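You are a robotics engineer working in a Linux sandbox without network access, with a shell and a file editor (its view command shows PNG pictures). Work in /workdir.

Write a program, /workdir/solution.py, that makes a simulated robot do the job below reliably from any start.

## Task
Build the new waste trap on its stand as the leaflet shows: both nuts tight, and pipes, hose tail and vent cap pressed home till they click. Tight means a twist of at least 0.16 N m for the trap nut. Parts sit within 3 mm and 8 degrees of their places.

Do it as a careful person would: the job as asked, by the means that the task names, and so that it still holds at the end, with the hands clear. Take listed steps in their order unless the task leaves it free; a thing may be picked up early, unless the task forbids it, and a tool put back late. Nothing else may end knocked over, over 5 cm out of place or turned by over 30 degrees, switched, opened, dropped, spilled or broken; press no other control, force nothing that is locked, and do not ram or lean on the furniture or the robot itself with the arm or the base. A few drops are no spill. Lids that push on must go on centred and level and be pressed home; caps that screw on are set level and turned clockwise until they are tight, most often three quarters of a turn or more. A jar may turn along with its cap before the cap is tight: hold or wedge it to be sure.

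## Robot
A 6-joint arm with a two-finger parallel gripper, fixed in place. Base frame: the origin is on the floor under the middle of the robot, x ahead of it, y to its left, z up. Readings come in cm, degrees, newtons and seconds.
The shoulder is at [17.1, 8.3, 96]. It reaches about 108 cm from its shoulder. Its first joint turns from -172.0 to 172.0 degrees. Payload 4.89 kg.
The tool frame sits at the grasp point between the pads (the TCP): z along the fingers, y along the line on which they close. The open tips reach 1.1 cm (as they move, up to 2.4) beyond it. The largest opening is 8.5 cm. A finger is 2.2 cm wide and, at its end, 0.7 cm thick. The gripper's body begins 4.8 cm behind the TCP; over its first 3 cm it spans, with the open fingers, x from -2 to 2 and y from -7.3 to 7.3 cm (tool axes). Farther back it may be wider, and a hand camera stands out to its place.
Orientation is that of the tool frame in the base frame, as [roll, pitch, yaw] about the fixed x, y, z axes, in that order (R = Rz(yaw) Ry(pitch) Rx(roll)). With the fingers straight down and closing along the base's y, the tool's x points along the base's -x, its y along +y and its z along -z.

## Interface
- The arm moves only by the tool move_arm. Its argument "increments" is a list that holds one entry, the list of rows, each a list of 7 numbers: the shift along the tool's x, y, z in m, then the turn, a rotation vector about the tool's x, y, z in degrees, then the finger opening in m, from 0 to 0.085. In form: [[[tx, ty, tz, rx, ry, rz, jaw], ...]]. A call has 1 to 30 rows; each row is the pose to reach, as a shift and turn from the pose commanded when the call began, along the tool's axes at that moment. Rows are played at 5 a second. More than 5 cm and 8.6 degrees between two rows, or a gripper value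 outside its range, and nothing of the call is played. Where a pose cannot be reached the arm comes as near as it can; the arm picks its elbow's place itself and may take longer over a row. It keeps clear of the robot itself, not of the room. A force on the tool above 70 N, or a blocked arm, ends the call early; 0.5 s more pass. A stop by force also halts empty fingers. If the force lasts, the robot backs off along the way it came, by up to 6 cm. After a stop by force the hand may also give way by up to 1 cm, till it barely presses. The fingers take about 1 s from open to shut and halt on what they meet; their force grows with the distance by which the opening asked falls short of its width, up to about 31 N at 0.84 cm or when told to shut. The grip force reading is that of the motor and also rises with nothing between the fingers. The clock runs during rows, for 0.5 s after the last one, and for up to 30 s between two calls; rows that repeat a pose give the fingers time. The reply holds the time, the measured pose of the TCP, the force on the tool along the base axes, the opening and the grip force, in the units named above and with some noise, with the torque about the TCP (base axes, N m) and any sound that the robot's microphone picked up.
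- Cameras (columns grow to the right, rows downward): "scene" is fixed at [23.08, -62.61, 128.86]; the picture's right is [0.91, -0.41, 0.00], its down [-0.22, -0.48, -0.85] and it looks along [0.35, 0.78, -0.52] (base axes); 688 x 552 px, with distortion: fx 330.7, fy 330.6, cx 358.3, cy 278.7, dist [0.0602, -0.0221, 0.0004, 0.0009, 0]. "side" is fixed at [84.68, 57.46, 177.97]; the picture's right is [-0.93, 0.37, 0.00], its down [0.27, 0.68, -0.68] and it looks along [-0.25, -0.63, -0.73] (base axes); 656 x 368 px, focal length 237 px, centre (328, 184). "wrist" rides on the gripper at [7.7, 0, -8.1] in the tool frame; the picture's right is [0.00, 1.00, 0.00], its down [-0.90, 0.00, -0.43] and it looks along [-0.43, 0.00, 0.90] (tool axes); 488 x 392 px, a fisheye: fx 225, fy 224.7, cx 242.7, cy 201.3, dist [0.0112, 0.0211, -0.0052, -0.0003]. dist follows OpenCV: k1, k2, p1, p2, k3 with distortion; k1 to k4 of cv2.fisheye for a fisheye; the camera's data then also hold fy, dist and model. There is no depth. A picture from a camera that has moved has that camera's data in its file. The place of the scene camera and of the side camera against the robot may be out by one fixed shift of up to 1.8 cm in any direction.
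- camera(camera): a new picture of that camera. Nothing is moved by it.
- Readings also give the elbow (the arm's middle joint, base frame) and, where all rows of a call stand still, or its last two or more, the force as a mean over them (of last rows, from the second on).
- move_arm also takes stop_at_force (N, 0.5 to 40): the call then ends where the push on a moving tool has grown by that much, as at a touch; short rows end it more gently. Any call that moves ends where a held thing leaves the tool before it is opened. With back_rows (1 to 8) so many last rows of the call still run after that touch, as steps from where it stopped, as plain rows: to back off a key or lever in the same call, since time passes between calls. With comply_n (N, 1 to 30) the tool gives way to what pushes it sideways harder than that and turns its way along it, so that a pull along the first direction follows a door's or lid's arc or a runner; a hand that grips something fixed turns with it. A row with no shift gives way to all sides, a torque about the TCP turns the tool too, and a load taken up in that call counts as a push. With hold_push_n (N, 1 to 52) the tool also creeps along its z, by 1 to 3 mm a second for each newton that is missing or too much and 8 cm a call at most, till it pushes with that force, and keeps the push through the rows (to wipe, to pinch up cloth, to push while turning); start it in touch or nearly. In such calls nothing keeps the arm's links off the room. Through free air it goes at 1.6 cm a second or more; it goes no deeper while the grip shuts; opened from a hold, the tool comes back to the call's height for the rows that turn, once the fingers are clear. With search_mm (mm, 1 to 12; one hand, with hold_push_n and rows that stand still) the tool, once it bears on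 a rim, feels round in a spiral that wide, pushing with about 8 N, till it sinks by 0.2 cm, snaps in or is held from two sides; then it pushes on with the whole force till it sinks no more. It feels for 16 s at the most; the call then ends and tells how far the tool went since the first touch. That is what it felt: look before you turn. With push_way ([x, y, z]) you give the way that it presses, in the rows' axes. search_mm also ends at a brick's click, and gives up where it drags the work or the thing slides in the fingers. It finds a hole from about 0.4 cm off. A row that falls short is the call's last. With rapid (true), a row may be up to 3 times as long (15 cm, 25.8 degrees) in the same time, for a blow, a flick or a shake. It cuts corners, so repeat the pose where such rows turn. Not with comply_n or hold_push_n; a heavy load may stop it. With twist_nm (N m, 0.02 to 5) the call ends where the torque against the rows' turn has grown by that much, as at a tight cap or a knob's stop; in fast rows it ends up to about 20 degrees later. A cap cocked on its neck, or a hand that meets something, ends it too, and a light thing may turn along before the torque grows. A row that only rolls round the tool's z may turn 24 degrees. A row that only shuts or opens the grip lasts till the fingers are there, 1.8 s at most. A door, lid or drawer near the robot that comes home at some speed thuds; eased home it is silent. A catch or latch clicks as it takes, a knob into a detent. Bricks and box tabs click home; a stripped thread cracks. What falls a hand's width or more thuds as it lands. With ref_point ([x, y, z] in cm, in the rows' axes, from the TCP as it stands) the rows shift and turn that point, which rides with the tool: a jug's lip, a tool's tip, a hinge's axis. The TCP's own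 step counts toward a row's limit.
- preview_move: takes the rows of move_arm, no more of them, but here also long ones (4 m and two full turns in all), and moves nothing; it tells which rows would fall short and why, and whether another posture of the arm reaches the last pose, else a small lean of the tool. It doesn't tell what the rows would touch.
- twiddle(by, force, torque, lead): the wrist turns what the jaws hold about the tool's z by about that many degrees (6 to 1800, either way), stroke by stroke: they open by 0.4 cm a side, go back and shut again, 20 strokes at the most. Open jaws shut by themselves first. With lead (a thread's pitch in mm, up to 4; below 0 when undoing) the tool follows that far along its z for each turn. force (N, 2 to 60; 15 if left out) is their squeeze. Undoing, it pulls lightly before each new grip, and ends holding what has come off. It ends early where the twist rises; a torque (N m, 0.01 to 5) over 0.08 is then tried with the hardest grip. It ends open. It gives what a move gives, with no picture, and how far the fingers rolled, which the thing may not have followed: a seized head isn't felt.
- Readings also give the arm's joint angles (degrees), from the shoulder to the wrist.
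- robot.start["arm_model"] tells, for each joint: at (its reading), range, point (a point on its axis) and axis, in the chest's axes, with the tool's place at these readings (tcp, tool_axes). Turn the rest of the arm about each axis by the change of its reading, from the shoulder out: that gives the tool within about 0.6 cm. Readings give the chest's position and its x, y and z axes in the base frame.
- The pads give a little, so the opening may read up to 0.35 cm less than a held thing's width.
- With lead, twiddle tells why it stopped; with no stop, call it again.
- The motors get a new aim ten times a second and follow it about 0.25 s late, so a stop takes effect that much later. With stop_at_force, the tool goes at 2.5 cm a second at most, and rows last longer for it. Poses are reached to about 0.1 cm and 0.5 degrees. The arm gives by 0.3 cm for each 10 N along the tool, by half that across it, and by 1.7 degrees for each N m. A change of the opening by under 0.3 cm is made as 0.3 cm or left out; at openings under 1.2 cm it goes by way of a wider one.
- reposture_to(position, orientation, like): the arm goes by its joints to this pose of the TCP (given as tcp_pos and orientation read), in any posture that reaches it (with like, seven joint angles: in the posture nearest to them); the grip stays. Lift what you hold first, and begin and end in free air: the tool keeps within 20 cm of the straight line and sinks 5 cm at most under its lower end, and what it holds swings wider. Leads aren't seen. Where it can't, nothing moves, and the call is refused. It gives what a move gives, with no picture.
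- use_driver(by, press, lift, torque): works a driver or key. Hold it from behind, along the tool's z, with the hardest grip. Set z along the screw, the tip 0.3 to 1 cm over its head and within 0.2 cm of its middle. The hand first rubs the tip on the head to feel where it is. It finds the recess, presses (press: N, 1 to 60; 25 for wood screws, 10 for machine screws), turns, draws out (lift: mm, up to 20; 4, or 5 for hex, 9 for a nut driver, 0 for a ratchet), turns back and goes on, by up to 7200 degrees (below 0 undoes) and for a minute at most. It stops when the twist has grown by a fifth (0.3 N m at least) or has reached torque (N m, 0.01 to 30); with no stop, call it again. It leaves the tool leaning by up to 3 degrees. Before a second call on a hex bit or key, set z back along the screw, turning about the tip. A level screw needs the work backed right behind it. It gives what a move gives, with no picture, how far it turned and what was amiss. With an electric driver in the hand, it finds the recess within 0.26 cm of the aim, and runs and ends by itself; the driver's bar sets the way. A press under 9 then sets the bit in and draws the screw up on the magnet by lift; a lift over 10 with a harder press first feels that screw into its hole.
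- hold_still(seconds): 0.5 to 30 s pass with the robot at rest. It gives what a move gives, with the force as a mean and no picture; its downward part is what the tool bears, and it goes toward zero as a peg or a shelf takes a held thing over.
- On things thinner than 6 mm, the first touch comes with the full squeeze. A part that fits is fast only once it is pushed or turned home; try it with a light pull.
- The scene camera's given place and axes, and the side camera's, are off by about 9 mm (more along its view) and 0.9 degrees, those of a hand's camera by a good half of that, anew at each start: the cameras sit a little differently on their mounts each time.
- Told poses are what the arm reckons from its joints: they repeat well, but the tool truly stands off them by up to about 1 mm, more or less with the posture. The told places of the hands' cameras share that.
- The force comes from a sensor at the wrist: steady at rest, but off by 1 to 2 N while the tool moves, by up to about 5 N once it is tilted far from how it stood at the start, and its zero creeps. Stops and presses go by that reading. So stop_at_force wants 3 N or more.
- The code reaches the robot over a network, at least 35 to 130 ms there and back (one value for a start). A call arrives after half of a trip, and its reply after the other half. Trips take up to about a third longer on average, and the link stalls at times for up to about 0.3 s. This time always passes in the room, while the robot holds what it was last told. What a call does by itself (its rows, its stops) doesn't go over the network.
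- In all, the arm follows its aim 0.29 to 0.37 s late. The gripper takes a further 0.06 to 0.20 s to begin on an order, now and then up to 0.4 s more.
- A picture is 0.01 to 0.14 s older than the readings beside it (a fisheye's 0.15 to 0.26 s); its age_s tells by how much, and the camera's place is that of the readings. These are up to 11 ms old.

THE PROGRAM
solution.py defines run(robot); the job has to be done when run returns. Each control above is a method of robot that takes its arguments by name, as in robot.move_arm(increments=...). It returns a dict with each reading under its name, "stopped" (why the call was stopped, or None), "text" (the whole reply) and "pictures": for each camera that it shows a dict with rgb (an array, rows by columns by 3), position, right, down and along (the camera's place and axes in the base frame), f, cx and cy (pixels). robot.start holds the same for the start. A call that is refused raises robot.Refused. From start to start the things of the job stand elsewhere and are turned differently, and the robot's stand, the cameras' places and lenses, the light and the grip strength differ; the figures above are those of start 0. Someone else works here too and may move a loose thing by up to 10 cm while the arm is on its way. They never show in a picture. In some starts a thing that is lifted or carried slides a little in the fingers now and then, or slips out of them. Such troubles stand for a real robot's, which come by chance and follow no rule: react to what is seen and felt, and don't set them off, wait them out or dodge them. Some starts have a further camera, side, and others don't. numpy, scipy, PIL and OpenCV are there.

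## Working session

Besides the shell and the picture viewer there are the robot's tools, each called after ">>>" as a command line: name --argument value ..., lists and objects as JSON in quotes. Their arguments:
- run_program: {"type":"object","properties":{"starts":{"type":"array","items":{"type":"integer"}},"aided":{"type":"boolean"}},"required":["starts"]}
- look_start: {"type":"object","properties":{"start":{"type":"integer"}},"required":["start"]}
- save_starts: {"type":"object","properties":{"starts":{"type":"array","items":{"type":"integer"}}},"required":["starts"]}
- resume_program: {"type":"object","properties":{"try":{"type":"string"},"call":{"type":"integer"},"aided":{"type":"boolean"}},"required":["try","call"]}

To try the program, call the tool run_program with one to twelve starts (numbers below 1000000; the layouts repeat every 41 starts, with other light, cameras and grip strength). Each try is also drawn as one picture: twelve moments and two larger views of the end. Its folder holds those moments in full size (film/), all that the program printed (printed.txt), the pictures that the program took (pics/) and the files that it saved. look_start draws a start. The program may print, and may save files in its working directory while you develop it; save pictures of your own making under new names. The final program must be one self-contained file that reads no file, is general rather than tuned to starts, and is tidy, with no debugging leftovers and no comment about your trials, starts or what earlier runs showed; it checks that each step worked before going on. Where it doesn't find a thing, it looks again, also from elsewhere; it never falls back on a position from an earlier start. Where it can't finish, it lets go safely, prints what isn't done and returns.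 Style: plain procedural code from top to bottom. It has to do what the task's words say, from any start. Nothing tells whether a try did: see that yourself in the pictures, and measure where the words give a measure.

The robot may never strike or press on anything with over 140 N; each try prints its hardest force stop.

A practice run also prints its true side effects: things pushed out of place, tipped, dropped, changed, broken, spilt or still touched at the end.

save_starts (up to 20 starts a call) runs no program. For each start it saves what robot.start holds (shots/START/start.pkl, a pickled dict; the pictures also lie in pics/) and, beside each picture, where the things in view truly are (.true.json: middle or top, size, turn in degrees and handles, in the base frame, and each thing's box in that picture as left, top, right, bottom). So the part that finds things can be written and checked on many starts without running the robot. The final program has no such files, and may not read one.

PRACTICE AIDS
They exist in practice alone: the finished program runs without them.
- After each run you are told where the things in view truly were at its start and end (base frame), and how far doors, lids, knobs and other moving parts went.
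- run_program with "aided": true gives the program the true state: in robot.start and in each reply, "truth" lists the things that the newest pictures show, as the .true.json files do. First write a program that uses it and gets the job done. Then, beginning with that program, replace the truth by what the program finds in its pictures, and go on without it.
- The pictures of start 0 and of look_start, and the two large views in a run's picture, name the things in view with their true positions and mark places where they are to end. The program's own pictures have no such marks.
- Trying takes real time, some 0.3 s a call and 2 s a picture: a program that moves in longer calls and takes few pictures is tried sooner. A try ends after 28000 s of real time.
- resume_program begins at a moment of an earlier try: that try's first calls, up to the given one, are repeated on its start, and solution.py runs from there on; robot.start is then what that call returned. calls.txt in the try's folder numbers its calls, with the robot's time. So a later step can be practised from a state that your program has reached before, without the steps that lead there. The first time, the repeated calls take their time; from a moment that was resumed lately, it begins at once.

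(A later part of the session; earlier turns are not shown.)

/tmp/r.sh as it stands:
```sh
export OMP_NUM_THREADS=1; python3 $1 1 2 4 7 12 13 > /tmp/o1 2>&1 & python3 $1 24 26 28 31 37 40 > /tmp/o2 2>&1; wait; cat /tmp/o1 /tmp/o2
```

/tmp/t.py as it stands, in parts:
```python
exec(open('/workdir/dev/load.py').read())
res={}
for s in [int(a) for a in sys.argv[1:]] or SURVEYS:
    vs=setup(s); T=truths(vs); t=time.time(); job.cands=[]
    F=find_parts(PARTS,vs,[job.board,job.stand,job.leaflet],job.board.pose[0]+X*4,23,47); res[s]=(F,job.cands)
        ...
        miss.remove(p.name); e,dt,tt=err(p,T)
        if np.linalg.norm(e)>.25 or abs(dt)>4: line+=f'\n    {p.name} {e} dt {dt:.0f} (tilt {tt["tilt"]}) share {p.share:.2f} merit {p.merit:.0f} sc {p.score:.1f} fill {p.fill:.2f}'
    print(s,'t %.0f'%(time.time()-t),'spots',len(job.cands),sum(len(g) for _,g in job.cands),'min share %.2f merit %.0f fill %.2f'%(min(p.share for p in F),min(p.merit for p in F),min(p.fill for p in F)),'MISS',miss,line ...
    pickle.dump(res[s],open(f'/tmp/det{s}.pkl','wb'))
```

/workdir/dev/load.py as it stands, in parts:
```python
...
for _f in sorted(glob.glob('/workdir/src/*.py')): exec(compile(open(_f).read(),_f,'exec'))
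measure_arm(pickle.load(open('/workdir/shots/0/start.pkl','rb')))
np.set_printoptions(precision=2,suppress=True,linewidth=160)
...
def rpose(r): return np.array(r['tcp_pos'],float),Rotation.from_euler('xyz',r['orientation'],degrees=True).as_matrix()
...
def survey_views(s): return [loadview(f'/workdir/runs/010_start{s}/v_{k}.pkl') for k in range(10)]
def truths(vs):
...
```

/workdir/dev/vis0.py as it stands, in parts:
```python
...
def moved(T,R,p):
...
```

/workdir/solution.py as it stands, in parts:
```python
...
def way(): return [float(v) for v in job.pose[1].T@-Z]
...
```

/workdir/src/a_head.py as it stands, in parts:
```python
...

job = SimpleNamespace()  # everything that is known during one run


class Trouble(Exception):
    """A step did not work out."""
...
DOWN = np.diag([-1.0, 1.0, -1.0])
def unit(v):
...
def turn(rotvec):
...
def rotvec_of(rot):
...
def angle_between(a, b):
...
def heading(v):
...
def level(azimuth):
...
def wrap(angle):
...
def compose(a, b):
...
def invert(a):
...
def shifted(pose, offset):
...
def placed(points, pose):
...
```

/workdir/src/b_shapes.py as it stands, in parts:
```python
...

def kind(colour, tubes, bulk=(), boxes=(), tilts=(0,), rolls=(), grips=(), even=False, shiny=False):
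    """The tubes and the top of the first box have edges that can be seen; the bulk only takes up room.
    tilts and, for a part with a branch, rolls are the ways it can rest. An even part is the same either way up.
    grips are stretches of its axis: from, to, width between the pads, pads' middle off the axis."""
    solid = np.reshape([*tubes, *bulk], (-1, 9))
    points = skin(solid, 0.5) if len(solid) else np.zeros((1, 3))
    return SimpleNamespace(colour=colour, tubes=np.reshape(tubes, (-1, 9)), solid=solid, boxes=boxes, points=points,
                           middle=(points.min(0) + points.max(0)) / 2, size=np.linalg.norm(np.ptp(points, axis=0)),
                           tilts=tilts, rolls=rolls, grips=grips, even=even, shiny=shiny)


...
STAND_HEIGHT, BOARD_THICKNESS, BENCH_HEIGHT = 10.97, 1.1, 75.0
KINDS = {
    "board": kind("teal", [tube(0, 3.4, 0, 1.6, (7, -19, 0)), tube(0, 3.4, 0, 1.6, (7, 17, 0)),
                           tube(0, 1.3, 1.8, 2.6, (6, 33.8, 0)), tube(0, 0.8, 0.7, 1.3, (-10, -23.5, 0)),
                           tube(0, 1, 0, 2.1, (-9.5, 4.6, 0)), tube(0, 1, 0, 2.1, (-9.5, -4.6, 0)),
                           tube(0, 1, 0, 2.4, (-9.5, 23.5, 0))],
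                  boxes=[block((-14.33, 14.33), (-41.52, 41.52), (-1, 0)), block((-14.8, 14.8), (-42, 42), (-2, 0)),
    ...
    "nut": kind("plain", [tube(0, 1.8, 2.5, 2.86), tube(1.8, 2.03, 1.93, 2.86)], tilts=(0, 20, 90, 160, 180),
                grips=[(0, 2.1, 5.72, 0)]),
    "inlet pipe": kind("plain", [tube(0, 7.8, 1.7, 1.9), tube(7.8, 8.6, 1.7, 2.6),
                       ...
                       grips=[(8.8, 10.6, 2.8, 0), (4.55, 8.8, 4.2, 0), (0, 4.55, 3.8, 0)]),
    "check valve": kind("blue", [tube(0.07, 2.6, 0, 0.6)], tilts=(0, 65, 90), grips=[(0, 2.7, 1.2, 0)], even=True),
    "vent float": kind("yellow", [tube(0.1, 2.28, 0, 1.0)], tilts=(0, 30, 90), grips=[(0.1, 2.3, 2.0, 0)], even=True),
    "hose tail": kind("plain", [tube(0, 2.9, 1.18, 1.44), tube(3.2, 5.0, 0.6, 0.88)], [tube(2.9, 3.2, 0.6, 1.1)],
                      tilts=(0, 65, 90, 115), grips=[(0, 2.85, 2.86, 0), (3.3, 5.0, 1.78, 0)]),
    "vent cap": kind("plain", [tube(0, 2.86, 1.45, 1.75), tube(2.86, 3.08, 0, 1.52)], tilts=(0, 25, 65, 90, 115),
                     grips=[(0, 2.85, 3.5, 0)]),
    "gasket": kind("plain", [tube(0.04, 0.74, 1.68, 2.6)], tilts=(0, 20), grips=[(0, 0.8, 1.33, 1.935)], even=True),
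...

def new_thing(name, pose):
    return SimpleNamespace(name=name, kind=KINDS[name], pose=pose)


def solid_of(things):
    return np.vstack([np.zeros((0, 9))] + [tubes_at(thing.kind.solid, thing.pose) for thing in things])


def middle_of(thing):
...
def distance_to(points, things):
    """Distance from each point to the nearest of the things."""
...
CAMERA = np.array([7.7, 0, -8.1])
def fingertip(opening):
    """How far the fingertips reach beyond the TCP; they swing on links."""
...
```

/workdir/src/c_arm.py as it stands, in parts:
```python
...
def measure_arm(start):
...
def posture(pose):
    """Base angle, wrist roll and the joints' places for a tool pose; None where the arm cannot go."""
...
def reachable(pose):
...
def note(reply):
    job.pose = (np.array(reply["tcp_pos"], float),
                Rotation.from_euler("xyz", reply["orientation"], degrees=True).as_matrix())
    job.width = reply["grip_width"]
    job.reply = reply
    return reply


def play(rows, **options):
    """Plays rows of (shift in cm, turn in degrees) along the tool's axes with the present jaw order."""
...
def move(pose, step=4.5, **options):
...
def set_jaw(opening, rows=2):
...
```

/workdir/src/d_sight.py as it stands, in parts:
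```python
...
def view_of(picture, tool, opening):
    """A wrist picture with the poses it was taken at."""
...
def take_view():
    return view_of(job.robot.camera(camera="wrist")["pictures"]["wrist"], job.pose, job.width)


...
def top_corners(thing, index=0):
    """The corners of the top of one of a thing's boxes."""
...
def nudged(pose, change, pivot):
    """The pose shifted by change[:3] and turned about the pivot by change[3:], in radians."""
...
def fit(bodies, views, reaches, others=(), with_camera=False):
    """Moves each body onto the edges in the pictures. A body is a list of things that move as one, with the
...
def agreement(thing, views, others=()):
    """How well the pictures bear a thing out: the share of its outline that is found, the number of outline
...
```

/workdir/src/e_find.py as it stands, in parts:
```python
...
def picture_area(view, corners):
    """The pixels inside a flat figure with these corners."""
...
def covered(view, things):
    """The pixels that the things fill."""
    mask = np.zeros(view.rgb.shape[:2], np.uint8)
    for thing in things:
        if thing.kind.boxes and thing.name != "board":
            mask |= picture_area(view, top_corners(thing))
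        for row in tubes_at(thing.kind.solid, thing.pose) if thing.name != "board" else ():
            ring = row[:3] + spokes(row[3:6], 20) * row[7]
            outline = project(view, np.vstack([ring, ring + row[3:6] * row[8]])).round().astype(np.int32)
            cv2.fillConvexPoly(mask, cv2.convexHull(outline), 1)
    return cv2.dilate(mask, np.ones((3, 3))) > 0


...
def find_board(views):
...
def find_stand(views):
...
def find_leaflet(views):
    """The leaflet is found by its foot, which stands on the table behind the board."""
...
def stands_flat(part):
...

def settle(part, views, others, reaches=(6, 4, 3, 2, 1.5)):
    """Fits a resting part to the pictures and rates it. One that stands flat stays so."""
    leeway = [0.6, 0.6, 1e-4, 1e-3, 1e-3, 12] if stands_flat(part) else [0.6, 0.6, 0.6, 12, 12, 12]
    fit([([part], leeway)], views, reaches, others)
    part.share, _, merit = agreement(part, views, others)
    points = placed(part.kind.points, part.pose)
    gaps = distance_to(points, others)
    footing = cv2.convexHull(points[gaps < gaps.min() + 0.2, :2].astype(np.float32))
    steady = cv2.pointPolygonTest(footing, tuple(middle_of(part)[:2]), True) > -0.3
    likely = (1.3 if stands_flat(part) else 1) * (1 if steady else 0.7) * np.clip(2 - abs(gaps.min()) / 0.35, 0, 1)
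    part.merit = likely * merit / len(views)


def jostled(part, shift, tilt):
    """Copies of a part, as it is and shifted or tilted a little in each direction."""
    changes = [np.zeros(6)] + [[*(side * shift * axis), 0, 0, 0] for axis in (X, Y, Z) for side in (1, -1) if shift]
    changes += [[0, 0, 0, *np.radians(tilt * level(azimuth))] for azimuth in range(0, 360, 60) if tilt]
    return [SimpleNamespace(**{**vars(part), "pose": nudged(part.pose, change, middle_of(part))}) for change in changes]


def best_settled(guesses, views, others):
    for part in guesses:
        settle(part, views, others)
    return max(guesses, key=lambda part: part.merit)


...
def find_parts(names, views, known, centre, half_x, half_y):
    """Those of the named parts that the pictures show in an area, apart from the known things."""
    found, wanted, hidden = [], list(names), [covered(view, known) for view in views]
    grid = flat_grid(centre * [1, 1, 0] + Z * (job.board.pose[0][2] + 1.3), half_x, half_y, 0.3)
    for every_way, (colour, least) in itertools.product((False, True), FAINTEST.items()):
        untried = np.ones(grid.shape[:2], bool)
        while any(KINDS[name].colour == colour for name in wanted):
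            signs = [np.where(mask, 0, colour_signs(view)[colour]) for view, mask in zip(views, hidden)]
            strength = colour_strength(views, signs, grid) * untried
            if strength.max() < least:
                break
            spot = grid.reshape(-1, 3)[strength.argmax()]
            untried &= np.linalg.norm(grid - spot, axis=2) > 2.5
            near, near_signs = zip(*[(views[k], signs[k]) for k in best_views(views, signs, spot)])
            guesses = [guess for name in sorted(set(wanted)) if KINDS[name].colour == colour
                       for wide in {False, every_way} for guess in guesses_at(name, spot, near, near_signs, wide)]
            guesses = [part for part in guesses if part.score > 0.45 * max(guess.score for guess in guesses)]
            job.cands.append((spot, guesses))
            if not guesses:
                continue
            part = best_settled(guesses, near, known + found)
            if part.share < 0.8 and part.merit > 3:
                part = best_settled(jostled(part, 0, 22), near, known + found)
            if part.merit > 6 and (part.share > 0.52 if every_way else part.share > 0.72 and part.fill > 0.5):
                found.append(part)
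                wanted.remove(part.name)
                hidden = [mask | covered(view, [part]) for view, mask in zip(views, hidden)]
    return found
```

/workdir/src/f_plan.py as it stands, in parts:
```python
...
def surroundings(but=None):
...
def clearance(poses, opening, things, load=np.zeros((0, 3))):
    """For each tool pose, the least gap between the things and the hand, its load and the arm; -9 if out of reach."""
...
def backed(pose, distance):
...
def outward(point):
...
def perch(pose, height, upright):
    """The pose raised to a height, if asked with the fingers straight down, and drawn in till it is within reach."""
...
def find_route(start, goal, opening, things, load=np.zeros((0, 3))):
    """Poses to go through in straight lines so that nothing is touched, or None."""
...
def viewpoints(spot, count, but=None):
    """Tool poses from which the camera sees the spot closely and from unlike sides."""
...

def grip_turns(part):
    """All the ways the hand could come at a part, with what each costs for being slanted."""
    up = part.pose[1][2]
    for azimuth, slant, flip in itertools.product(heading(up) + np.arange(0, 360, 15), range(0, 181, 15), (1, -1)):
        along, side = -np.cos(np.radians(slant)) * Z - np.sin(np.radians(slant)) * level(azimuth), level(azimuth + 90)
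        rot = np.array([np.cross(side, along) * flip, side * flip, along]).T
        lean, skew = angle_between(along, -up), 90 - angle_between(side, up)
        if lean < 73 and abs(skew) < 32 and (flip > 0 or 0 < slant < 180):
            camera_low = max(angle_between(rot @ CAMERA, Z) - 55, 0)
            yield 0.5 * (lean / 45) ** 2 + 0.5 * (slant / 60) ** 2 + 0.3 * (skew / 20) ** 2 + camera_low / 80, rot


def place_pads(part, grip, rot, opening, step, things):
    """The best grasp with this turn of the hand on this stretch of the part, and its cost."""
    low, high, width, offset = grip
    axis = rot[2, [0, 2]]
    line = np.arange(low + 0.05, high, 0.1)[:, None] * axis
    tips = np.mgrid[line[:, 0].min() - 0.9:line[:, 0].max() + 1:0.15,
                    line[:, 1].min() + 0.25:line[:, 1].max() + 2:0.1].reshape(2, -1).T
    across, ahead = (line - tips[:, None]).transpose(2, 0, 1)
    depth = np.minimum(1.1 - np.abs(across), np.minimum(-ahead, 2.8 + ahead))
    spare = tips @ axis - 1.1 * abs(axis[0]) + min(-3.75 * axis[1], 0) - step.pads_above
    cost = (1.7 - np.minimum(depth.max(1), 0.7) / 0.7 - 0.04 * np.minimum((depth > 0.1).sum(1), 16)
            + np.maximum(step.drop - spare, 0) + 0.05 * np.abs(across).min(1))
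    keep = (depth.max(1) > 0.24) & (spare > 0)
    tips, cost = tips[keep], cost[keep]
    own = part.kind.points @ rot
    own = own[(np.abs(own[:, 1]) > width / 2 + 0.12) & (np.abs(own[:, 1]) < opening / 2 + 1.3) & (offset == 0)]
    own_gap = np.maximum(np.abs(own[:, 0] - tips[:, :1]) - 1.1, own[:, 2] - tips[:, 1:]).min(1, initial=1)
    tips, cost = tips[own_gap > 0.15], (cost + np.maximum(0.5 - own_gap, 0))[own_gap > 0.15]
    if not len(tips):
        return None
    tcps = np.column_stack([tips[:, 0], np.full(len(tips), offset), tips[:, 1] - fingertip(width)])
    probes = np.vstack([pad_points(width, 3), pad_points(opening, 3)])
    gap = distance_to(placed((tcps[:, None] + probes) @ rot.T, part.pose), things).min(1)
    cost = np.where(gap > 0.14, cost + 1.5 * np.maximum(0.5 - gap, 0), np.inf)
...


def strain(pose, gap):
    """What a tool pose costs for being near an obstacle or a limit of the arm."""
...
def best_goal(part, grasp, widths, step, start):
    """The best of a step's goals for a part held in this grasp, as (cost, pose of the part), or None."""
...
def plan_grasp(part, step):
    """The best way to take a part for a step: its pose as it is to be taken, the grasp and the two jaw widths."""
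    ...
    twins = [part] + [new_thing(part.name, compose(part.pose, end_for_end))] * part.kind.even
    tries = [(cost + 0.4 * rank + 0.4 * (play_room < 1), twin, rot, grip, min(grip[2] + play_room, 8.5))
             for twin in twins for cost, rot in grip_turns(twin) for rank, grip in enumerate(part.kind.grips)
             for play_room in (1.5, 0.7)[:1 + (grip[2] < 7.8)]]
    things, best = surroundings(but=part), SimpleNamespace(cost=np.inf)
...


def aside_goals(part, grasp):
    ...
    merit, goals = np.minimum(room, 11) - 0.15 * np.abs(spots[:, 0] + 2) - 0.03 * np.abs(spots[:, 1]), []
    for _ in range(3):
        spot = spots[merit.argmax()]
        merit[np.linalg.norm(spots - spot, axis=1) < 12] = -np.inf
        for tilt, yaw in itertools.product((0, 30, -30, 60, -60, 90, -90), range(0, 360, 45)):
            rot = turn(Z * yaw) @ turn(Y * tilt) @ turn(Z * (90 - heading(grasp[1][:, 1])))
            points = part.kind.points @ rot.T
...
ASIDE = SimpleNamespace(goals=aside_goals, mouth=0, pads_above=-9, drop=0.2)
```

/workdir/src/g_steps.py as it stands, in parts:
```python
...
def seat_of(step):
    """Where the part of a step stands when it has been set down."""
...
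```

```bash
cd /workdir; python3 - <<'E'
s=open('src/f_plan.py').read()
a=s.index('def grip_turns'); b=s.index('def place_pads')
s=s[:a]+'''def ways_to_grip(part):
    """All the ways the hand could come at a part: their cost, the turn of the hand and the grip."""
    up, length = part.pose[1][2], part.kind.middle[2] * 2
    for azimuth, slant, flip in itertools.product(heading(up) + np.arange(0, 360, 15), range(0, 181, 15), (1, -1)):
        along = -np.cos(np.radians(slant)) * Z - np.sin(np.radians(slant)) * level(azimuth)
        grips = [(0.4 * rank, level(azimuth + 90) * flip, grip) for rank, grip in enumerate(part.kind.grips)
                 if flip > 0 or 0 < slant < 180]
        if slant == 90 and part.kind.endwise:
            grips.append((1.0, Z * flip, (0, 1, length, flip * length / 2)))
        for cost, side, grip in grips:
            rot = np.array([np.cross(side, along), side, along]).T
            lean, skew = angle_between(along, -up), 90 - angle_between(side, up)
            if lean < 73 and abs(skew) < 32:
                camera_low = max(angle_between(rot @ CAMERA, Z) - 55, 0)
                yield cost + (lean / 64) ** 2 + (slant / 85) ** 2 + (skew / 36) ** 2 + camera_low / 80, rot, grip


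'''+s[b:]
s=s.replace('''    tries = [(cost + 0.4 * rank + 0.4 * (play_room < 1), twin, rot, grip, min(grip[2] + play_room, 8.5))
             for twin in twins for cost, rot in grip_turns(twin) for rank, grip in enumerate(part.kind.grips)
             for play_room in (1.5, 0.7)[:1 + (grip[2] < 7.8)]]''','''    tries = [(cost + 0.4 * (room < 1), twin, rot, grip, min(grip[2] + room, 8.5))
             for twin in twins for cost, rot, grip in ways_to_grip(twin) for room in (1.5, 0.7)[:1 + (grip[2] < 7.8)]]''')
s=s.replace('''    for _ in range(3):
        spot = spots''','''    azimuth = heading(grasp[1][:, 2]) if abs(grasp[1][2, 1]) > 0.7 else heading(grasp[1][:, 1]) - 90
    for _ in range(3):
        spot = spots''').replace("turn(Z * (90 - heading(grasp[1][:, 1])))","turn(Z * -azimuth)")
open('src/f_plan.py','w').write(s)
s=open('src/b_shapes.py').read()
s=s.replace("even=False, shiny=False","even=False, shiny=False, endwise=False").replace("even=even, shiny=shiny","even=even, shiny=shiny, endwise=endwise")
s=s.replace("grips=[(0, 2.1, 5.72, 0)])","grips=[(0, 2.1, 5.72, 0)], endwise=True)").replace("1.2, 0)], even=True)","1.2, 0)], even=True, endwise=True)").replace("2.0, 0)], even=True)","2.0, 0)], even=True, endwise=True)").replace("(3.3, 5.0, 1.78, 0)])","(3.3, 5.0, 1.78, 0)], endwise=True)").replace("grips=[(0, 2.85, 3.5, 0)])","grips=[(0, 2.85, 3.5, 0)], endwise=True)")
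open('src/b_shapes.py','w').write(s)
s=open('src/e_find.py').read()
a=s.index('def settle'); b=s.index('    points = placed(part.kind.points, part.pose)\n    gaps')
s=s[:a]+'''def reaches_for(thing, views, span):
    """Ever shorter distances in pixels to look for a thing's edges, the first worth about span cm."""
    scale = np.mean([view.focal[0] / np.linalg.norm(view.told[0] - middle_of(thing)) for view in views])
    return [reach for reach in (20, 14, 10, 6, 4) if reach <= span * scale] + [3, 2, 1.5]


def match(part, views, others, leeway=(0.3, 0.3, 0.3, 8, 8, 8), span=0.5):
    """Fits a part to the pictures and rates it."""
    fit([([part], leeway)], views, reaches_for(part, views, span), others)
    part.share, part.seen, merit = agreement(part, views, others)
    part.merit = merit / len(views)
    return part


def settle(part, views, others):
    """Fits and rates a part that has to be at rest. One that stands flat stays so."""
    match(part, views, others, (0.6, 0.6, 1e-4, 1e-3, 1e-3, 12) if stands_flat(part) else (0.6, 0.6, 0.6, 12, 12, 12), 0.9)
'''+s[b:]
s=s.replace('''    likely = (1.3 if stands_flat(part) else 1) * (1 if steady else 0.7) * np.clip(2 - abs(gaps.min()) / 0.35, 0, 1)
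    part.merit = likely * merit / len(views)
''','''    part.merit *= (1.3 if stands_flat(part) else 1) * (1 if steady else 0.7) * np.clip(2 - abs(gaps.min()) / 0.35, 0, 1)
    return part
''')
s=s.replace('''    return [SimpleNamespace(**{**vars(part), "pose": nudged(part.pose, change, middle_of(part))}) for change in changes]


def best_settled(guesses, views, others):
    for part in guesses:
        settle(part, views, others)
    return max(guesses, key=lambda part: part.merit)
''','''    return [new_thing(part.name, nudged(part.pose, change, middle_of(part))) for change in changes]


def best_of(guesses, rate, views, others):
    return max((rate(part, views, others) for part in guesses), key=lambda part: part.merit)
''')
a=s.index("            job.cands.append"); b=s.index("                found.append(part)")
s=s[:a]+'''            if not guesses:
                continue
            part = best_of(guesses, settle, near, known + found)
            filled = part.fill > 0.5
            if part.share < 0.8 and part.merit > 3:
                part = best_of(jostled(part, 0, 22), settle, near, known + found)
            if part.merit > 6 and (part.share > 0.52 if every_way else part.share > 0.72 and filled):
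'''+s[b:]
# parts on the stand's plate
s=s.replace('''        if thing.kind.boxes and thing.name != "board":
            mask |= picture_area(view, top_corners(thing))
''','''        if thing.name == "leaflet":
            mask |= picture_area(view, top_corners(thing))
        if thing.name == "stand":
            plate, light = picture_area(view, top_corners(thing)), view.rgb.max(2)
            mask |= plate & (light < 1.4 * np.median(light[plate > 0]) if plate.any() else 0)
''')
open('src/e_find.py','w').write(s)
s=open('src/a_head.py').read()
s=s.replace('''job = SimpleNamespace()  # everything that is known during one run
''','''job = SimpleNamespace(held=None, clicks=0)  # everything that is known during one run
''').rstrip()+'\n'
open('src/a_head.py','w').write(s)
s=open('src/b_shapes.py').read().replace('return SimpleNamespace(name=name, kind=KINDS[name], pose=pose)','return Thing(name, KINDS[name], pose)').replace('def new_thing','''@dataclasses.dataclass(eq=False)
class Thing:
    name: str
    kind: SimpleNamespace
    pose: tuple


def new_thing''')
open('src/b_shapes.py','w').write('\n\n'+s.strip()+'\n')
s=open('src/c_arm.py').read()
s=s.replace('''    job.reply = reply
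''','''    job.force = np.array(reply["wrist_force"], float)
    sounds = " ".join(line for line in reply["text"].splitlines() if line.startswith("heard"))
    job.clicks += sounds.count("snap") - sounds.count("pop")
    if job.held:
        job.held.pose = compose(job.pose, job.hold)
    dreply(reply) #D
''')
open('src/c_arm.py','w').write('\n\n'+s.strip()+'\n')
s=open('src/d_sight.py').read()
s=s.replace('''    return view_of(job.robot.camera(camera="wrist")["pictures"]["wrist"], job.pose, job.width)''','''    return dview(job.robot.camera(camera="wrist")) #D
    return view_of(job.robot.camera(camera="wrist")["pictures"]["wrist"], job.pose, job.width)''')
open('src/d_sight.py','w').write('\n\n'+s.strip()+'\n')
E
python3 - <<'E'
s=open('/workdir/src/b_shapes.py').read()
s=s.replace('''@dataclasses.dataclass(eq=False)
class Thing:
    name: str
    kind: SimpleNamespace
    pose: tuple


def new_thing''','def new_thing').replace('return Thing(name, KINDS[name], pose)','return SimpleNamespace(name=name, kind=KINDS[name], pose=pose)')
s=s.replace('''def solid_of(things):''','''def without(things, one):
    return [thing for thing in things if thing is not one]


def solid_of(things):''')
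open('/workdir/src/b_shapes.py','w').write(s)
E
cat > src/h_look.py <<'E'


# ---------------------------------------------------------------- moving about and looking

def check_hold():
    if job.held and job.width < min(job.grip_width - 0.35, 0.6 * job.grip_width):
        part, job.held = job.held, None
        raise Trouble(f"the {part.name} slipped out of the fingers")


def go(pose, step=4.5, rest=1):
    """Moves straight to a tool pose and makes sure that it got there."""
    if not reachable(pose):
        raise Trouble("a pose is out of reach")
    stopped = move(pose, step, rest=rest)["stopped"]
    check_hold()
    if stopped or np.linalg.norm(job.pose[0] - pose[0]) > 0.6 or np.linalg.norm(rotvec_of(job.pose[1].T @ pose[1])) > 3:
        raise Trouble(f"the hand did not get where it should ({stopped})")


def travel(goal):
    """Goes to a tool pose by a way that is clear, and comes to rest there."""
    load = placed(job.held.kind.points[::5], job.hold) if job.held else np.zeros((0, 3))
    route = find_route(job.pose, goal, max(job.width, job.jaw), surroundings(but=job.held), load)
    if route is None:
        raise Trouble("there is no clear way")
    for pose in route[:-1]:
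        if min(np.linalg.norm(pose[0] - end[0]) + np.abs(pose[1] - end[1]).max() for end in (job.pose, goal)) > 0.1:
            go(pose, rest=0)
    go(goal, rest=3)


def view_from(pose):
    travel(pose)
    if job.jaw < 8.5:
        set_jaw(8.5, 3)
    return take_view()


def look_at(spot, count=2, but=None):
    views = [view_from(pose) for pose in viewpoints(spot, count, but)]
    if not views:
        raise Trouble("there is no place to look from")
    return views


SURVEY = [(0, -28, 0, 0, 12), (4, -28, 80, 0, 0), (4, 0, 80, 15, 0), (3, 0, 140, 0, 0), (4, 28, 80, 0, 0),
          (0, 28, 0, 0, 12), (4, 28, -80, 0, 0), (4, 0, -80, -15, 0), (4, -28, -80, 0, 0), (1, 0, 0, 0, -18)]


def survey_poses(extra_spin=0):
    """Tool poses from which the pictures cover the whole board; SURVEY gives x and y on it, the spin and the lean."""
    poses = []
    for x, y, spin, *lean in SURVEY:
        target = placed(np.array([x, y, 0]), job.board.pose)
        rots = [turn(np.cross(outward(target), Z) * out + [*lean, 0]) @ turn(Z * (spin + extra_spin)) @ DOWN
                for out in range(0, 45, 5)]
        options = [(target - rot @ (unit([-0.33, 0, 0.94]) * distance + CAMERA), rot) for distance in (29, 34, 39) for rot in rots]
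        poses += itertools.islice(itertools.compress(options, clearance(options, 8.5, surroundings()) > 3), 1)
    return poses


def forget_colours(views):
    for view in views:
        view.hand = view.signs = None


def learn_the_bench():
    """Finds the board, the stand, the leaflet and the parts, and with them how the camera really sits on the hand."""
    overview, height = [view_of(job.robot.start["pictures"]["wrist"], job.pose, job.width)], job.pose[0][2]
    for x, y in ((52, 15), (60, -25), (55, 45), (70, 5)):
        go((np.array([x, y, height]), DOWN), rest=3)
        overview.append(take_view())
        job.board = find_board(overview)
        if job.board:
            break
    else:
        raise Trouble("the work board is not in sight")
    board, views = ([job.board], (5, 5, 2, 1e-3, 1e-3, 5)), []
    fit([([job.board], (3, 3, 1e-4, 1e-3, 1e-3, 3))], overview, (10, 7, 5))
    for extra_spin in (0, 25):
        views += [view_from(pose) for pose in survey_poses(extra_spin)]
        fit([board], views, (20, 14, 10, 7, 5, 4, 3), with_camera=True)
        forget_colours(views)
        job.stand = find_stand(views)
        if job.stand:
            break
    else:
        raise Trouble("the stand is not in sight")
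    bodies, job.built = [board, ([job.stand], (1, 1, 1, 1e-3, 1e-3, 5))], [job.stand]
    fit(bodies, views, (10, 7, 5, 4, 3, 2), with_camera=True)
    job.leaflet = find_leaflet(views)
    close = look_at(job.stand.pose[0], 4)
    fit(bodies, views + close, (3, 2, 1.5, 1.5, 1.5), with_camera=True)
    job.board.pose[0][2] = job.stand.pose[0][2] - STAND_HEIGHT
    forget_colours(views)
    job.loose = find_parts(names_left(), views, surroundings(), placed(X * 4, job.board.pose), 23, 47)
    dlog("bench", job.camera_error[0], rotvec_of(job.camera_error[1]), job.board.pose[0], job.stand.pose[0], agreement(job.stand, close), job.leaflet and job.leaflet.pose[0]) #D
    for part in job.loose: dpart("found", part) #D


def names_left(known=()):
    """The names of the parts that are neither built in nor among the known ones."""
    names = [step.name for step in STEPS]
    for part in job.built[1:] + list(known):
        if part.name in names:
            names.remove(part.name)
    return names


def review(views, target):
    """Brings what is known of the loose parts around the target up to date."""
    centre, sure = middle_of(target), []
    for part in [part for part in job.loose if np.linalg.norm(middle_of(part) - centre) < 14]:
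        others = surroundings(but=part)
        share, seen, _ = agreement(part, views, others)
        if part is target or (seen > 40 and share < 0.5):
            better = settle(new_thing(part.name, part.pose), views, others)
            if better.share < 0.75:
                better = best_of(jostled(better, 0, 20), settle, views, others)
            dpart("review", better) #D
            if better.share < 0.62 or better.merit < 6:
                job.loose = without(job.loose, part)
                continue
            part.pose = better.pose
        sure.append(part)
    if not any(part is target for part in sure):
        for part in find_parts(names_left(sure), views, surroundings(), centre, 14, 14):
            dpart("refound", part) #D
            twins = [twin for twin in job.loose if twin.name == part.name]
            if len(twins) >= names_left().count(part.name):
                job.loose = without(job.loose, min(twins, key=lambda twin: any(twin is other for other in sure)))
            job.loose.append(part)


def search_bench(name, near):
    """Looks over the bench again for the parts that are missing, first near where one was last known."""
    views = []
    poses = survey_poses(job.searches * 25 % 75 - 25)
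    job.searches += 1
    for pose in sorted(poses, key=lambda pose: np.linalg.norm(placed(Z * 20, pose) - near)):
        views.append(view_from(pose))
        if len(views) in (4, len(poses)):
            for part in list(job.loose):
                share, seen, _ = agreement(part, views, surroundings(but=part))
                if seen > 40 and share < 0.35:
                    job.loose = without(job.loose, part)
            job.loose += find_parts(names_left(job.loose), views, surroundings(), placed(X * 10, job.board.pose), 29, 58)
            for part in job.loose: dpart("search", part) #D
            if any(part.name == name for part in job.loose):
                return


def locate(name, near):
    """A loose part of that name, the nearest to a spot, with close pictures that bear it out."""
    for _ in range(5):
        parts = [part for part in job.loose if part.name == name]
        if not parts:
            search_bench(name, near)
            continue
        part = min(parts, key=lambda part: np.linalg.norm(middle_of(part) - near))
        near = middle_of(part)
        views = look_at(near, 2, part)
        review(views, part)
        for part in job.loose:
            if part.name == name and np.linalg.norm(middle_of(part) - near) < 2.5:
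                return part, views
    raise Trouble(f"no {name} can be found")


def follow_stand(views):
    """Fits all that is built so far to the pictures, and finds it anew if it has been moved."""
    body = (job.built, (0.5, 0.5, 1e-4, 1e-3, 1e-3, 2))
    fit([body], views, reaches_for(job.stand, views, 0.5), job.loose)
    if share_built(views) < 0.45:
        views = views + [view_from(pose) for pose in survey_poses()[2::3]]
        stand = find_stand(views)
        if stand is None:
            raise Trouble("the stand is not where it was")
        change = compose(stand.pose, invert(job.stand.pose))
        for thing in job.built:
            thing.pose = compose(change, thing.pose)
        fit([body], views, (10, 6, 4, 3, 2, 1.5), job.loose)


def share_built(views):
    """How much of the outline of what is built so far the pictures bear out."""
    shares, counts, _ = np.array([agreement(thing, views, surroundings(but=thing)) for thing in job.built]).T
    dlog("built", shares @ counts / max(counts.sum(), 1), counts.sum(), job.stand.pose[0], heading(job.stand.pose[1][:, 0])) #D
    return (shares @ counts + 10) / (counts.sum() + 10)
E
cat > src/i_handle.py <<'E'


# ---------------------------------------------------------------- taking and setting down

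def lower(depth, step=0.12, force=4):
    """Goes straight down until something bears against the hand."""
    move(shifted(job.pose, -Z * depth), step, stop_at_force=force)
    check_hold()


def push_down(force, rows=5, **options):
    return play([[0] * 6] * rows, hold_push_n=float(np.clip(force, 1, 52)), push_way=(-job.pose[1][2]).tolist(), **options)


def close_in(tool, opening):
    """Moves the open fingers round a part, feeling their way."""
    job.jaw = opening
    go(backed(tool, 3.5))
    move(tool, 0.4, stop_at_force=6)
    if np.linalg.norm(job.pose[0] - tool[0]) > 0.25:
        raise Trouble("the fingers met something on their way in")


def grip(name, width):
    set_jaw(0, 3)
    dlog("grip", name, width, job.width) #D
    if not width - min(0.5, 0.5 * width) < job.width < width + 0.45:
        raise Trouble(f"the fingers did not close on the {name} as they should")


def take(part, plan, views):
    part.pose, job.jaw = plan.pose, plan.widths[1]
    travel(backed(compose(part.pose, plan.grasp), 6))
    views = views + [take_view()]
    share, seen, _ = agreement(part, views[-1:], surroundings(but=part))
    dlog("before grasp", share, seen) #D
    if seen > 20 and share < 0.42:
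        raise Trouble(f"the {part.name} has been moved")
    settle(part, views, surroundings(but=part))
    dpart("final", part) #D
    close_in(compose(part.pose, plan.grasp), plan.widths[1])
    grip(part.name, plan.widths[0])
    job.held, job.hold, job.grip_width, job.widths = part, compose(invert(job.pose), part.pose), job.width, plan.widths
    go(shifted(job.pose, Z * 4), 1, rest=3)
    measure_held(take_view())


def measure_held(view):
    """Finds how the held part lies in the fingers."""
    part, others = job.held, surroundings(but=job.held)
    best = match(new_thing(part.name, part.pose), [view], others, (0.1, 0.1, 0.1, 3, 3, 3), 0.4)
    if best.share < 0.62:
        pads = placed(Z * (fingertip(job.width) - 0.8), job.pose)
        slips = [nudged(part.pose, [*(job.pose[1] @ shift), *(job.pose[1][:, 1] * np.radians(tilt))], pads)
                 for tilt in range(-75, 76, 15) for shift in 0.6 * np.array([0 * X, X, -X, Z, -Z])]
        other = best_of([new_thing(part.name, pose) for pose in slips], match, [view], others)
        best = other if other.merit > best.merit + 10 else best
    dheld(part, best) #D
    if best.share < 0.35 and best.seen > 20:
        raise Trouble(f"it is unclear how the {part.name} lies in the fingers")
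    part.pose, job.hold = best.pose, compose(invert(job.pose), best.pose)


def tool_for(goal, lift):
    """The tool pose that holds the part at a height over its goal."""
    return compose(shifted(goal, Z * lift), invert(job.hold))


def let_go():
    job.held = None
    set_jaw(job.widths[1], 3)
    go(backed(job.pose, 5), 1.5)


def set_aside():
    """Puts the held part down on a free spot of the board."""
    goal = best_goal(job.held, invert(job.hold), job.widths, ASIDE, job.pose)
    if goal is None:
        raise Trouble(f"there is no room to put the {job.held.name} down")
    dlog("aside", goal[0], goal[1][0], angle_between(goal[1][1][:, 2], Z)) #D
    travel(tool_for(goal[1], 4))
    go(tool_for(goal[1], 1.2))
    lower(1.6)
    let_go()


def fetch(step):
    """Takes a part for a step. One that lies awkwardly, or a part in its way, is first put down elsewhere."""
    near = seat_of(step)[0]
    for _ in range(5):
        part, views = locate(step.name, near)
        plan = plan_grasp(part, step)
        dplan("plan", plan) #D
        if plan:
            return take(part, plan, views)
        plan = plan_grasp(part, ASIDE)
        dplan("plan aside", plan) #D
        if plan is None:
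            rivals = [(distance_to(middle_of(part)[None], [other])[0], middle_of(other), other.name)
                      for other in without(job.loose, part)]
            _, spot, name = min(rivals, key=lambda rival: rival[0], default=(0, near, step.name))
            part, views = locate(name, spot)
            plan = plan_grasp(part, ASIDE)
        if plan:
            take(part, plan, views)
            set_aside()
    raise Trouble(f"the {step.name} cannot be taken in a way that suits its place")


def insert(step):
    """Sets the held part down in its seat."""
    part = job.held
    choice = best_goal(part, invert(job.hold), job.widths, step, job.pose)
    if choice is None:
        raise Trouble(f"the {part.name} lies in the fingers in a way that does not suit its place")
    base = job.built if step.base == "stand" else [thing for thing in job.built if thing.name == step.base]

    def goal():
        return seat_of(step)[0], choice[1][1]

    def shortfall():
        dlog("  short", part.pose[0] - goal()[0], job.force) #D
        return part.pose[0][2] - goal()[0][2]

    def aim(lift):
        view = take_view()
        measure_held(view)
        dold = goal()[0] #D
        fit([(base, (0.1, 0.1, 1e-4, 1e-3, 1e-3, 0.3))], [view], reaches_for(base[0], [view], 0.3),
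            [thing for thing in surroundings() if not any(thing is member for member in base)])
        dlog("  aim", goal()[0] - dold, part.pose[0] - goal()[0]) #D
        if share_built([view]) < 0.4:
            raise Trouble("the stand has been moved")
        go(tool_for(goal(), lift), 1, rest=3)

    travel(tool_for(goal(), step.mouth + 4))
    aim(step.mouth + 0.8)
    for attempt in range(3):
        aim(step.mouth + 0.4)
        idle = job.force[2]
        lower(step.mouth + (0.15 if part.kind.rolls else 0.7))
        if shortfall() > step.drop:
            push_down(idle + 6)
        if shortfall() > step.drop and attempt:
            push_down(idle + 7, 3, search_mm=1 + attempt)
        check_hold()
        if shortfall() < step.drop:
            return let_go()
        go(tool_for(goal(), step.mouth + 0.6), 0.5, rest=3)
    raise Trouble(f"the {part.name} does not go into its place")
E
cat > src/j_job.py <<'E'


# ---------------------------------------------------------------- turning, pressing and checking

def from_above(part, height, opening, sweep=0.0):
    """A tool pose with the fingertips at a height on the part's axis, free to turn by sweep about the vertical."""
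    tips, options = placed(Z * height, part.pose), []
    for lean in (0, 6, 12) if sweep == 0 else (0,):
        for spin in range(0, 360, 10):
            rots = [turn(np.cross(outward(tips), Z) * lean) @ turn(Z * (spin + by)) @ DOWN for by in np.linspace(0, sweep, 5)]
            poses = [(tips - rot[:, 2] * fingertip(opening), rot) for rot in rots]
            gap = clearance(poses + [backed(poses[0], 4), backed(poses[-1], 4)], opening, surroundings(but=part)).min()
            if gap > 0 and abs(posture(poses[-1]).roll - posture(poses[0]).roll + sweep) < 90:
                beside = abs(rots[0][:, 1] @ part.pose[1][:, 0]) * bool(part.kind.rolls)
                options.append((strain(poses[0], gap) + lean / 6 + beside + np.abs(rots[0] - job.pose[1]).max() / 8, poses[0]))
    if not options:
        raise Trouble(f"the {part.name} cannot be reached from above")
    return min(options, key=lambda option: option[0])[1]


def inspect(part, step, sunk=0.0):
    """Looks at a part that has been let go and makes sure that it sits in its seat."""
    views = look_at(placed(part.kind.middle * [1, 1, 1.6], part.pose), 2 + bool(part.kind.rolls), part)
    follow_stand(views)
    others, (seat, _) = surroundings(but=part), seat_of(step)
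    best = match(new_thing(part.name, (seat - Z * sunk, part.pose[1])), views, others, (0.2, 0.2, 0.2, 3, 3, 6), 0.4)
    if best.share < 0.6:
        other = best_of(jostled(best, 0.6, 15), match, views, others)
        best = other if other.merit > best.merit + 10 else best
    part.pose = best.pose
    off, tilt = middle_of(part) - placed(part.kind.middle, (seat - Z * sunk, part.pose[1])), angle_between(part.pose[1][:, 2], Z)
    dpart("inspect", best); dlog("  off", off, tilt) #D
    if best.share < 0.42 or np.linalg.norm(off[:2]) > 0.25 or abs(off[2]) > 0.3 or tilt > 6.5:
        raise Trouble(f"the {part.name} does not sit in its place")


def screw_down(nut):
    """Turns a nut clockwise, stroke by stroke, until it is tight."""
    width, stroke, turned = nut.kind.grips[0][2], 300, 0
    nut.pose = nut.pose[0], np.eye(3)
    tool = from_above(nut, 0.6, width + 1, -stroke)
    job.jaw = width + 1
    travel(backed(tool, 5))
    close_in(tool, width + 1)
    for _ in range(7):
        grip("nut", width)
        before = job.pose
        reply = play([[0, 0, 0, 0, 0, angle] for angle in np.linspace(0, stroke, 31)[1:]], hold_push_n=4, twist_nm=0.24)
        turned += posture(job.pose).roll - posture(before).roll
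        twist = abs(play([[0] * 6] * 2)["wrist_torque"][2])
        twist -= abs(set_jaw(width + 1)["wrist_torque"][2])
        dlog("stroke", turned, twist, job.pose[0] - tool[0]) #D
        if reply["stopped"] and twist > 0.19:
            return go(backed(job.pose, 5), 1.5)
        back = posture(job.pose).roll - posture(before).roll
        play([[0, 0, 0, 0, 0, -angle] for angle in np.linspace(0, back, int(back / 22) + 2)[1:]])
        go(shifted(tool, -Z * min(turned / 1200, 0.9)))
    raise Trouble("a nut does not get tight")


def turn_pipe(pipe, step):
    """Turns a pipe that stands loose in its socket until its branch points the right way."""
    low, high, width, _ = pipe.kind.grips[0]
    for _ in range(3):
        error = wrap(heading(seat_of(step)[1][:, 0]) - heading(pipe.pose[1][:, 0]))
        dlog("yaw error", error) #D
        if abs(error) < 1.3:
            return
        tool = from_above(pipe, high - 1.3, width + 1.2, error)
        job.jaw = width + 1.2
        travel(backed(tool, 5))
        close_in(tool, width + 1.2)
        grip(pipe.name, width)
        before = job.pose
        move((before[0], turn(Z * error) @ before[1]), twist_nm=0.5, rest=2)
        pipe.pose = pipe.pose[0], job.pose[1] @ before[1].T @ pipe.pose[1]
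        set_jaw(width + 1.2, 3)
        go(backed(job.pose, 5), 1.5)
        inspect(pipe, step)
    if abs(wrap(heading(seat_of(step)[1][:, 0]) - heading(pipe.pose[1][:, 0]))) > 2.5:
        raise Trouble(f"the {pipe.name} does not turn the right way")


# Where the fingertips press: the jaw's opening and the height on the part.
PRESS_ON = {"inlet pipe": (3.5, 8.6), "outlet tee": (3.3, 8.8), "hose tail": (0, 5.0), "vent cap": (0, 3.1),
            "gasket": (3.5, 0.8), "bowl": (5.8, 4.6)}
CLICKING = ("inlet pipe", "outlet tee", "hose tail", "vent cap")


def press(part, clicks):
    """Presses a part down with the fingertips, harder and harder, until so many joints have clicked."""
    opening, height = PRESS_ON[part.name]
    tool = from_above(part, height + 0.5, opening)
    job.jaw = opening
    travel(backed(tool, 4))
    go(shifted(tool, Z * 0.3), 1)
    idle = job.force[2]
    lower(1.5)
    dlog("touch", job.pose[0] - tool[0]) #D
    for force in (18, 26, 34, 42):
        if job.clicks < clicks:
            push_down(idle + force, 6)
    go(backed(tool, 4), 1)


def mend_joints():
    """Presses home again whatever has been heard to come undone."""
    joints = [part for part in job.built if part.name in CLICKING]
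    for part in joints:
        if job.clicks < len(joints):
            stack = {"inlet pipe": ("gasket", "bowl"), "outlet tee": ("vent cap",)}.get(part.name, ())
            press([top for top in job.built if top is part or top.name in stack][-1], len(joints))
    if job.clicks < len(joints):
        raise Trouble("a joint has not clicked")


def back_off():
    """Gets the hand out of whatever it was doing and puts down what it holds."""
    if not job.held and job.jaw < job.width - 0.2:
        set_jaw(job.width + 0.8, 3)
    ways = [backed(job.pose, 5), shifted(job.pose, Z * 5)]
    gaps = clearance(ways, job.width, surroundings(but=job.held))
    if gaps.max() > -9:
        move(ways[1] if job.held and gaps[1] > -9 else ways[0] if gaps[0] > min(gaps[1], 0.5) else ways[1], 1)
    check_hold()
    if job.held:
        set_aside()


def do_step(step):
    """Fits the part of one step, trying again where that goes wrong."""
    part, troubled = None, False
    for _ in range(7):
        try:
            if troubled:
                back_off()
                follow_stand(look_at(job.stand.pose[0]))
            if part is None:
                fetch(step)
                held = job.held
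                insert(step)
                part = held
            seated, part = part, None
            inspect(seated, step)
            part = seated
            return finish(part, step)
        except Trouble as trouble:
            print(f"{step.title}: {trouble}")
            dlog("TROUBLE", trouble) #D
            troubled = True
    raise Trouble(f"the {step.title} could not be fitted")


def finish(part, step):
    """Screws down or presses home a part that sits in its seat, as it needs, and counts it as built."""
    if part.name == "nut":
        screw_down(part)
        inspect(part, step, NUT_TRAVEL)
    if part.kind.rolls:
        turn_pipe(part, step)
    if part.name in CLICKING:
        clicks = 1 + sum(thing.name in CLICKING for thing in job.built)
        before = job.clicks
        if before < clicks:
            press(part, clicks)
            if job.clicks <= before:
                raise Trouble(f"the {part.name} has not clicked")
    if part.kind.rolls:
        inspect(part, step, 0.1)
    elif part.name != "gasket":
        part.pose = shifted(seat_of(step), -Z * NUT_TRAVEL * (part.name == "nut"))
    job.loose, job.built = without(job.loose, part), job.built + [part]


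NUT_TRAVEL = 0.9


def run(robot):
    vars(job).update(robot=robot, board=None, leaflet=None, built=[], loose=[], held=None, clicks=0, searches=0,
                     jaw=8.5, camera_error=(np.zeros(3), np.eye(3)))
    if dresume(robot): return #D
    measure_arm(robot.start)
    note(robot.start)
    build()


def build():
    try:
        if not job.built: #D
          learn_the_bench()
        for step in STEPS[len(job.built) - 1:]:
            dstep(step) #D
            do_step(step)
            mend_joints()
        print("The trap is built.")
    except (Trouble, job.robot.Refused) as trouble:
        print(f"Stopped: {trouble}. Not done: {', '.join(step.title for step in STEPS[max(len(job.built) - 1, 0):])}.")
    travel(perch(shifted(job.pose, -outward(job.pose[0]) * 12), job.board.pose[0][2] + 36, True))
E
cat > dev/tail.py <<'E'


import pickle, time, os
np.set_printoptions(precision=2, suppress=True, linewidth=200)
D = SimpleNamespace(n=0, calls=0, truth=[], t=0, t0=time.time(), quiet=False)
TRUE={'seal':'red seal','nut':'trap nut','inlet pipe':'inlet pipe','outlet tee':'outlet tee','check valve':'blue check valve','vent float':'yellow vent float','hose tail':'hose tail','vent cap':'vent cap','gasket':'waste gasket','bowl':'waste bowl','strainer':'basket strainer','stand':'trap bend stand','board':'teal work board','leaflet':'waste trap leaflet'}
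def dfmt(v):
    if isinstance(v, (float, np.floating)): return '%.2f' % v
    if isinstance(v, tuple): return '(' + ' '.join(dfmt(x) for x in v) + ')'
    return str(v)
def dlog(*a):
    if not D.quiet:
        with open('log.txt', 'a') as f: f.write('%5.0f v%d ' % (D.t, D.n) + ' '.join(dfmt(x) for x in a) + '\n')
def dreply(r):
    D.calls += 1; D.t = r['time']
    extra = [l for l in r['text'].split('\n') if l.startswith('heard') or l.startswith('the tool went') or 'short' in l[:60]]
    if r.get('stopped') or extra: dlog('    >', str(r.get('stopped'))[:110], *[e[:150] for e in extra], job.pose[0], job.force)
def dview(r):
    D.calls += 1; D.n += 1; D.truth = r.get('truth') or []
    p = r['pictures']['wrist']
    pickle.dump(dict(pictures={'wrist': {**p, 'rgb': cv2.imencode('.png', p['rgb'])[1]}}, tool=job.pose, width=job.width, truth=D.truth, cam=job.camera_error,
                     things=[(t.name, t.pose) for t in surroundings()]), open('v%03d.pkl' % D.n, 'wb'))
    return view_of(p, job.pose, job.width)
def dtruth(part):
    m = middle_of(part); ts = [t for t in D.truth if t['name'] == TRUE[part.name]]
    if not ts: return ''
    t = min(ts, key=lambda t: np.linalg.norm(m - t['centre']))
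    return 'ERR %s tilt %s yaw %s' % (m - t['centre'], t['tilt'], t['yaw'])
def dpart(tag, p):
    dlog(tag, p.name, middle_of(p), 'tilt %.1f' % angle_between(p.pose[1][:, 2], Z), 'sh', getattr(p, 'share', -1), 'n', getattr(p, 'seen', -1), 'm %.0f' % getattr(p, 'merit', -1), dtruth(p))
def dheld(part, best):
    dlog('  held', (middle_of(best) - middle_of(part)) @ job.pose[1], rotvec_of(best.pose[1] @ part.pose[1].T) @ job.pose[1], 'sh', best.share, 'n', best.seen, dtruth(best))
def dplan(tag, pl):
    if pl is None: return dlog(tag, None)
    a, b = compose(pl.pose, pl.grasp), compose(pl.goal, pl.grasp)
    dlog(tag, pl.cost, 'lean %.0f/%.0f' % (angle_between(a[1][:, 2], -Z), angle_between(b[1][:, 2], -Z)), pl.widths, 'tcp', pl.grasp[0], 'cam el %.0f' % (90 - angle_between(pl.grasp[1] @ CAMERA, Z)))
def dstep(step):
    dlog('=====', step.title, 'call', D.calls - 1, 'real %.0f' % (time.time() - D.t0))
    pickle.dump(({k: v for k, v in vars(job).items() if k != 'robot'}, D.n, D.calls), open('state%d.pkl' % len(job.built), 'wb'))
def dresume(robot):
    if 'arm_model' in robot.start or not os.path.exists('/workdir/resume.pkl'): return False
    state, D.n, D.calls = pickle.load(open('/workdir/resume.pkl', 'rb')); vars(job).update(state)
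    for t in surroundings(): t.kind = KINDS[t.name]
    build(); return True
E
cat > dev/make.sh <<'E'
#!/bin/sh
# make.sh dev | final
cd /workdir
if [ "$1" = final ]; then cat src/*.py | grep -v '#D$' > solution.py; else cat src/*.py dev/tail.py > solution.py; fi
python3 -c "import ast;ast.parse(open('solution.py').read())" && wc -l solution.py
E
chmod +x dev/make.sh; dev/make.sh dev
python3 - <<'E'
s=open('/workdir/dev/load.py').read()
s=s.replace("measure_arm(pickle","exec(open('/workdir/dev/tail.py').read()); D.quiet=True\nmeasure_arm(pickle",1)
s+='''
def lv(run,n):
    q=pickle.load(open(f'/workdir/runs/{run}/v{n:03d}.pkl','rb')); p=q['pictures']['wrist']; p['rgb']=cv2.imdecode(p['rgb'],1)
    v=view_of(p,q['tool'],q['width']); v.truth=q['truth']; v.things=[new_thing(*t) for t in q['things']]; job.camera_error=q['cam']; return v
def lstate(run,k):
    vars(job).update(pickle.load(open(f'/workdir/runs/{run}/state{k}.pkl','rb'))[0])
    for t in surroundings(): t.kind=KINDS[t.name]
'''
open('/workdir/dev/load.py','w').write(s)
E
cat > /tmp/t5.py <<'E'
exec(open('/workdir/dev/load.py').read())
job.camera_error=(np.zeros(3),np.eye(3))
for s in (1,7,13,28,31):
    st=pickle.load(open(f'shots/{s}/start.pkl','rb')); v=view_of(st['pictures']['wrist'],rpose(st),8.5); b=find_board([v]); print(s,st['tcp_pos'],b and b.pose[0],[t['centre'] for t in truths(survey_views(s)) if 'board' in t['name']][0])
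print(st.keys(), st['text'][:300])
E
python3 /tmp/t5.py; sed -i 's/job.cands=\[\]/job.cands=[(0,[])]/; s/,min(p.fill for p in F))/,0)/; s/ sc {p.score:.1f} fill {p.fill:.2f}//' /tmp/t.py; sh /tmp/r.sh /tmp/t.py
```

```text
1623 solution.py
1 [63.77, -1.45, 105.02] [67. 11. 75.] [67.6, 11.0, 76.2]
7 [41.64, -27.84, 102.91] [77.  7. 75.] [77.6, 6.0, 76.2]
13 [52.24, -19.34, 102.32] [82. 11. 75.] [82.6, 11.0, 76.2]
28 [56.01, 0.67, 102.59] [83.  9. 75.] [82.6, 11.0, 76.2]
31 [55.89, -15.88, 103.68] [63.  1. 75.] [62.6, 1.0, 76.2]
dict_keys(['stopped', 'text', 'time', 'tcp_pos', 'orientation', 'wrist_force', 'wrist_torque', 'grip_width', 'finger_force', 'joint angles', 'elbow', 'chest position', 'chest axes', 'pictures', 'arm_model']) time: 0.0
tcp_pos: [55.89, -15.88, 103.68]
orientation: [180.0, 0.0, 180.0]
wrist_force: [0.0, 0.0, 0.0]
wrist_torque: [0.0, 0.0, 0.0]
grip_width: 8.51
finger_force: 0.0
joint angles: [-32.5, 3.8, 0.0, 101.8, 105.6, 90.0, -32.5]
elbow: [8.71, -0.9, 138.39]
chest position: [-0.01, 0.01, 96.0]
chest a
1 t 21 spots 1 0 min share 0.57 merit 14 fill 0.00 MISS [] 
    outlet tee [ 0.11 -0.22  0.09] dt -0 (tilt 90) share 0.83 merit 45
2 t 8 spots 1 0 min share 0.79 merit 16 fill 0.00 MISS [] 
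4 t 9 spots 1 0 min share 0.78 merit 19 fill 0.00 MISS [] 
7 t 15 spots 1 0 min share 0.65 merit 14 fill 0.00 MISS [] 
12 t 9 spots 1 0 min share 0.75 merit 12 fill 0.00 MISS [] 
13 t 7 spots 1 0 min share 0.75 merit 16 fill 0.00 MISS [] 
    nut [16.7  -1.73  2.63] dt 75 (tilt 0) share 0.75 merit 27
24 t 9 spots 1 0 min share 0.73 merit 14 fill 0.00 MISS [] 
26 t 23 spots 1 0 min share 0.75 merit 18 fill 0.00 MISS [] 
28 t 16 spots 1 0 min share 0.58 merit 14 fill 0.00 MISS [] 
    hose tail [-0.03 -0.01 -0.31] dt 1 (tilt 113) share 0.74 merit 19
31 t 15 spots 1 0 min share 0.60 merit 12 fill 0.00 MISS [] 
37 t 10 spots 1 0 min share 0.65 merit 17 fill 0.00 MISS [] 
40 t 26 spots 1 0 min share 0.66 merit 12 fill 0.00 MISS [] 
    vent float [-0.16 -0.03  0.12] dt 7 (tilt 90) share 0.72 merit 12
```

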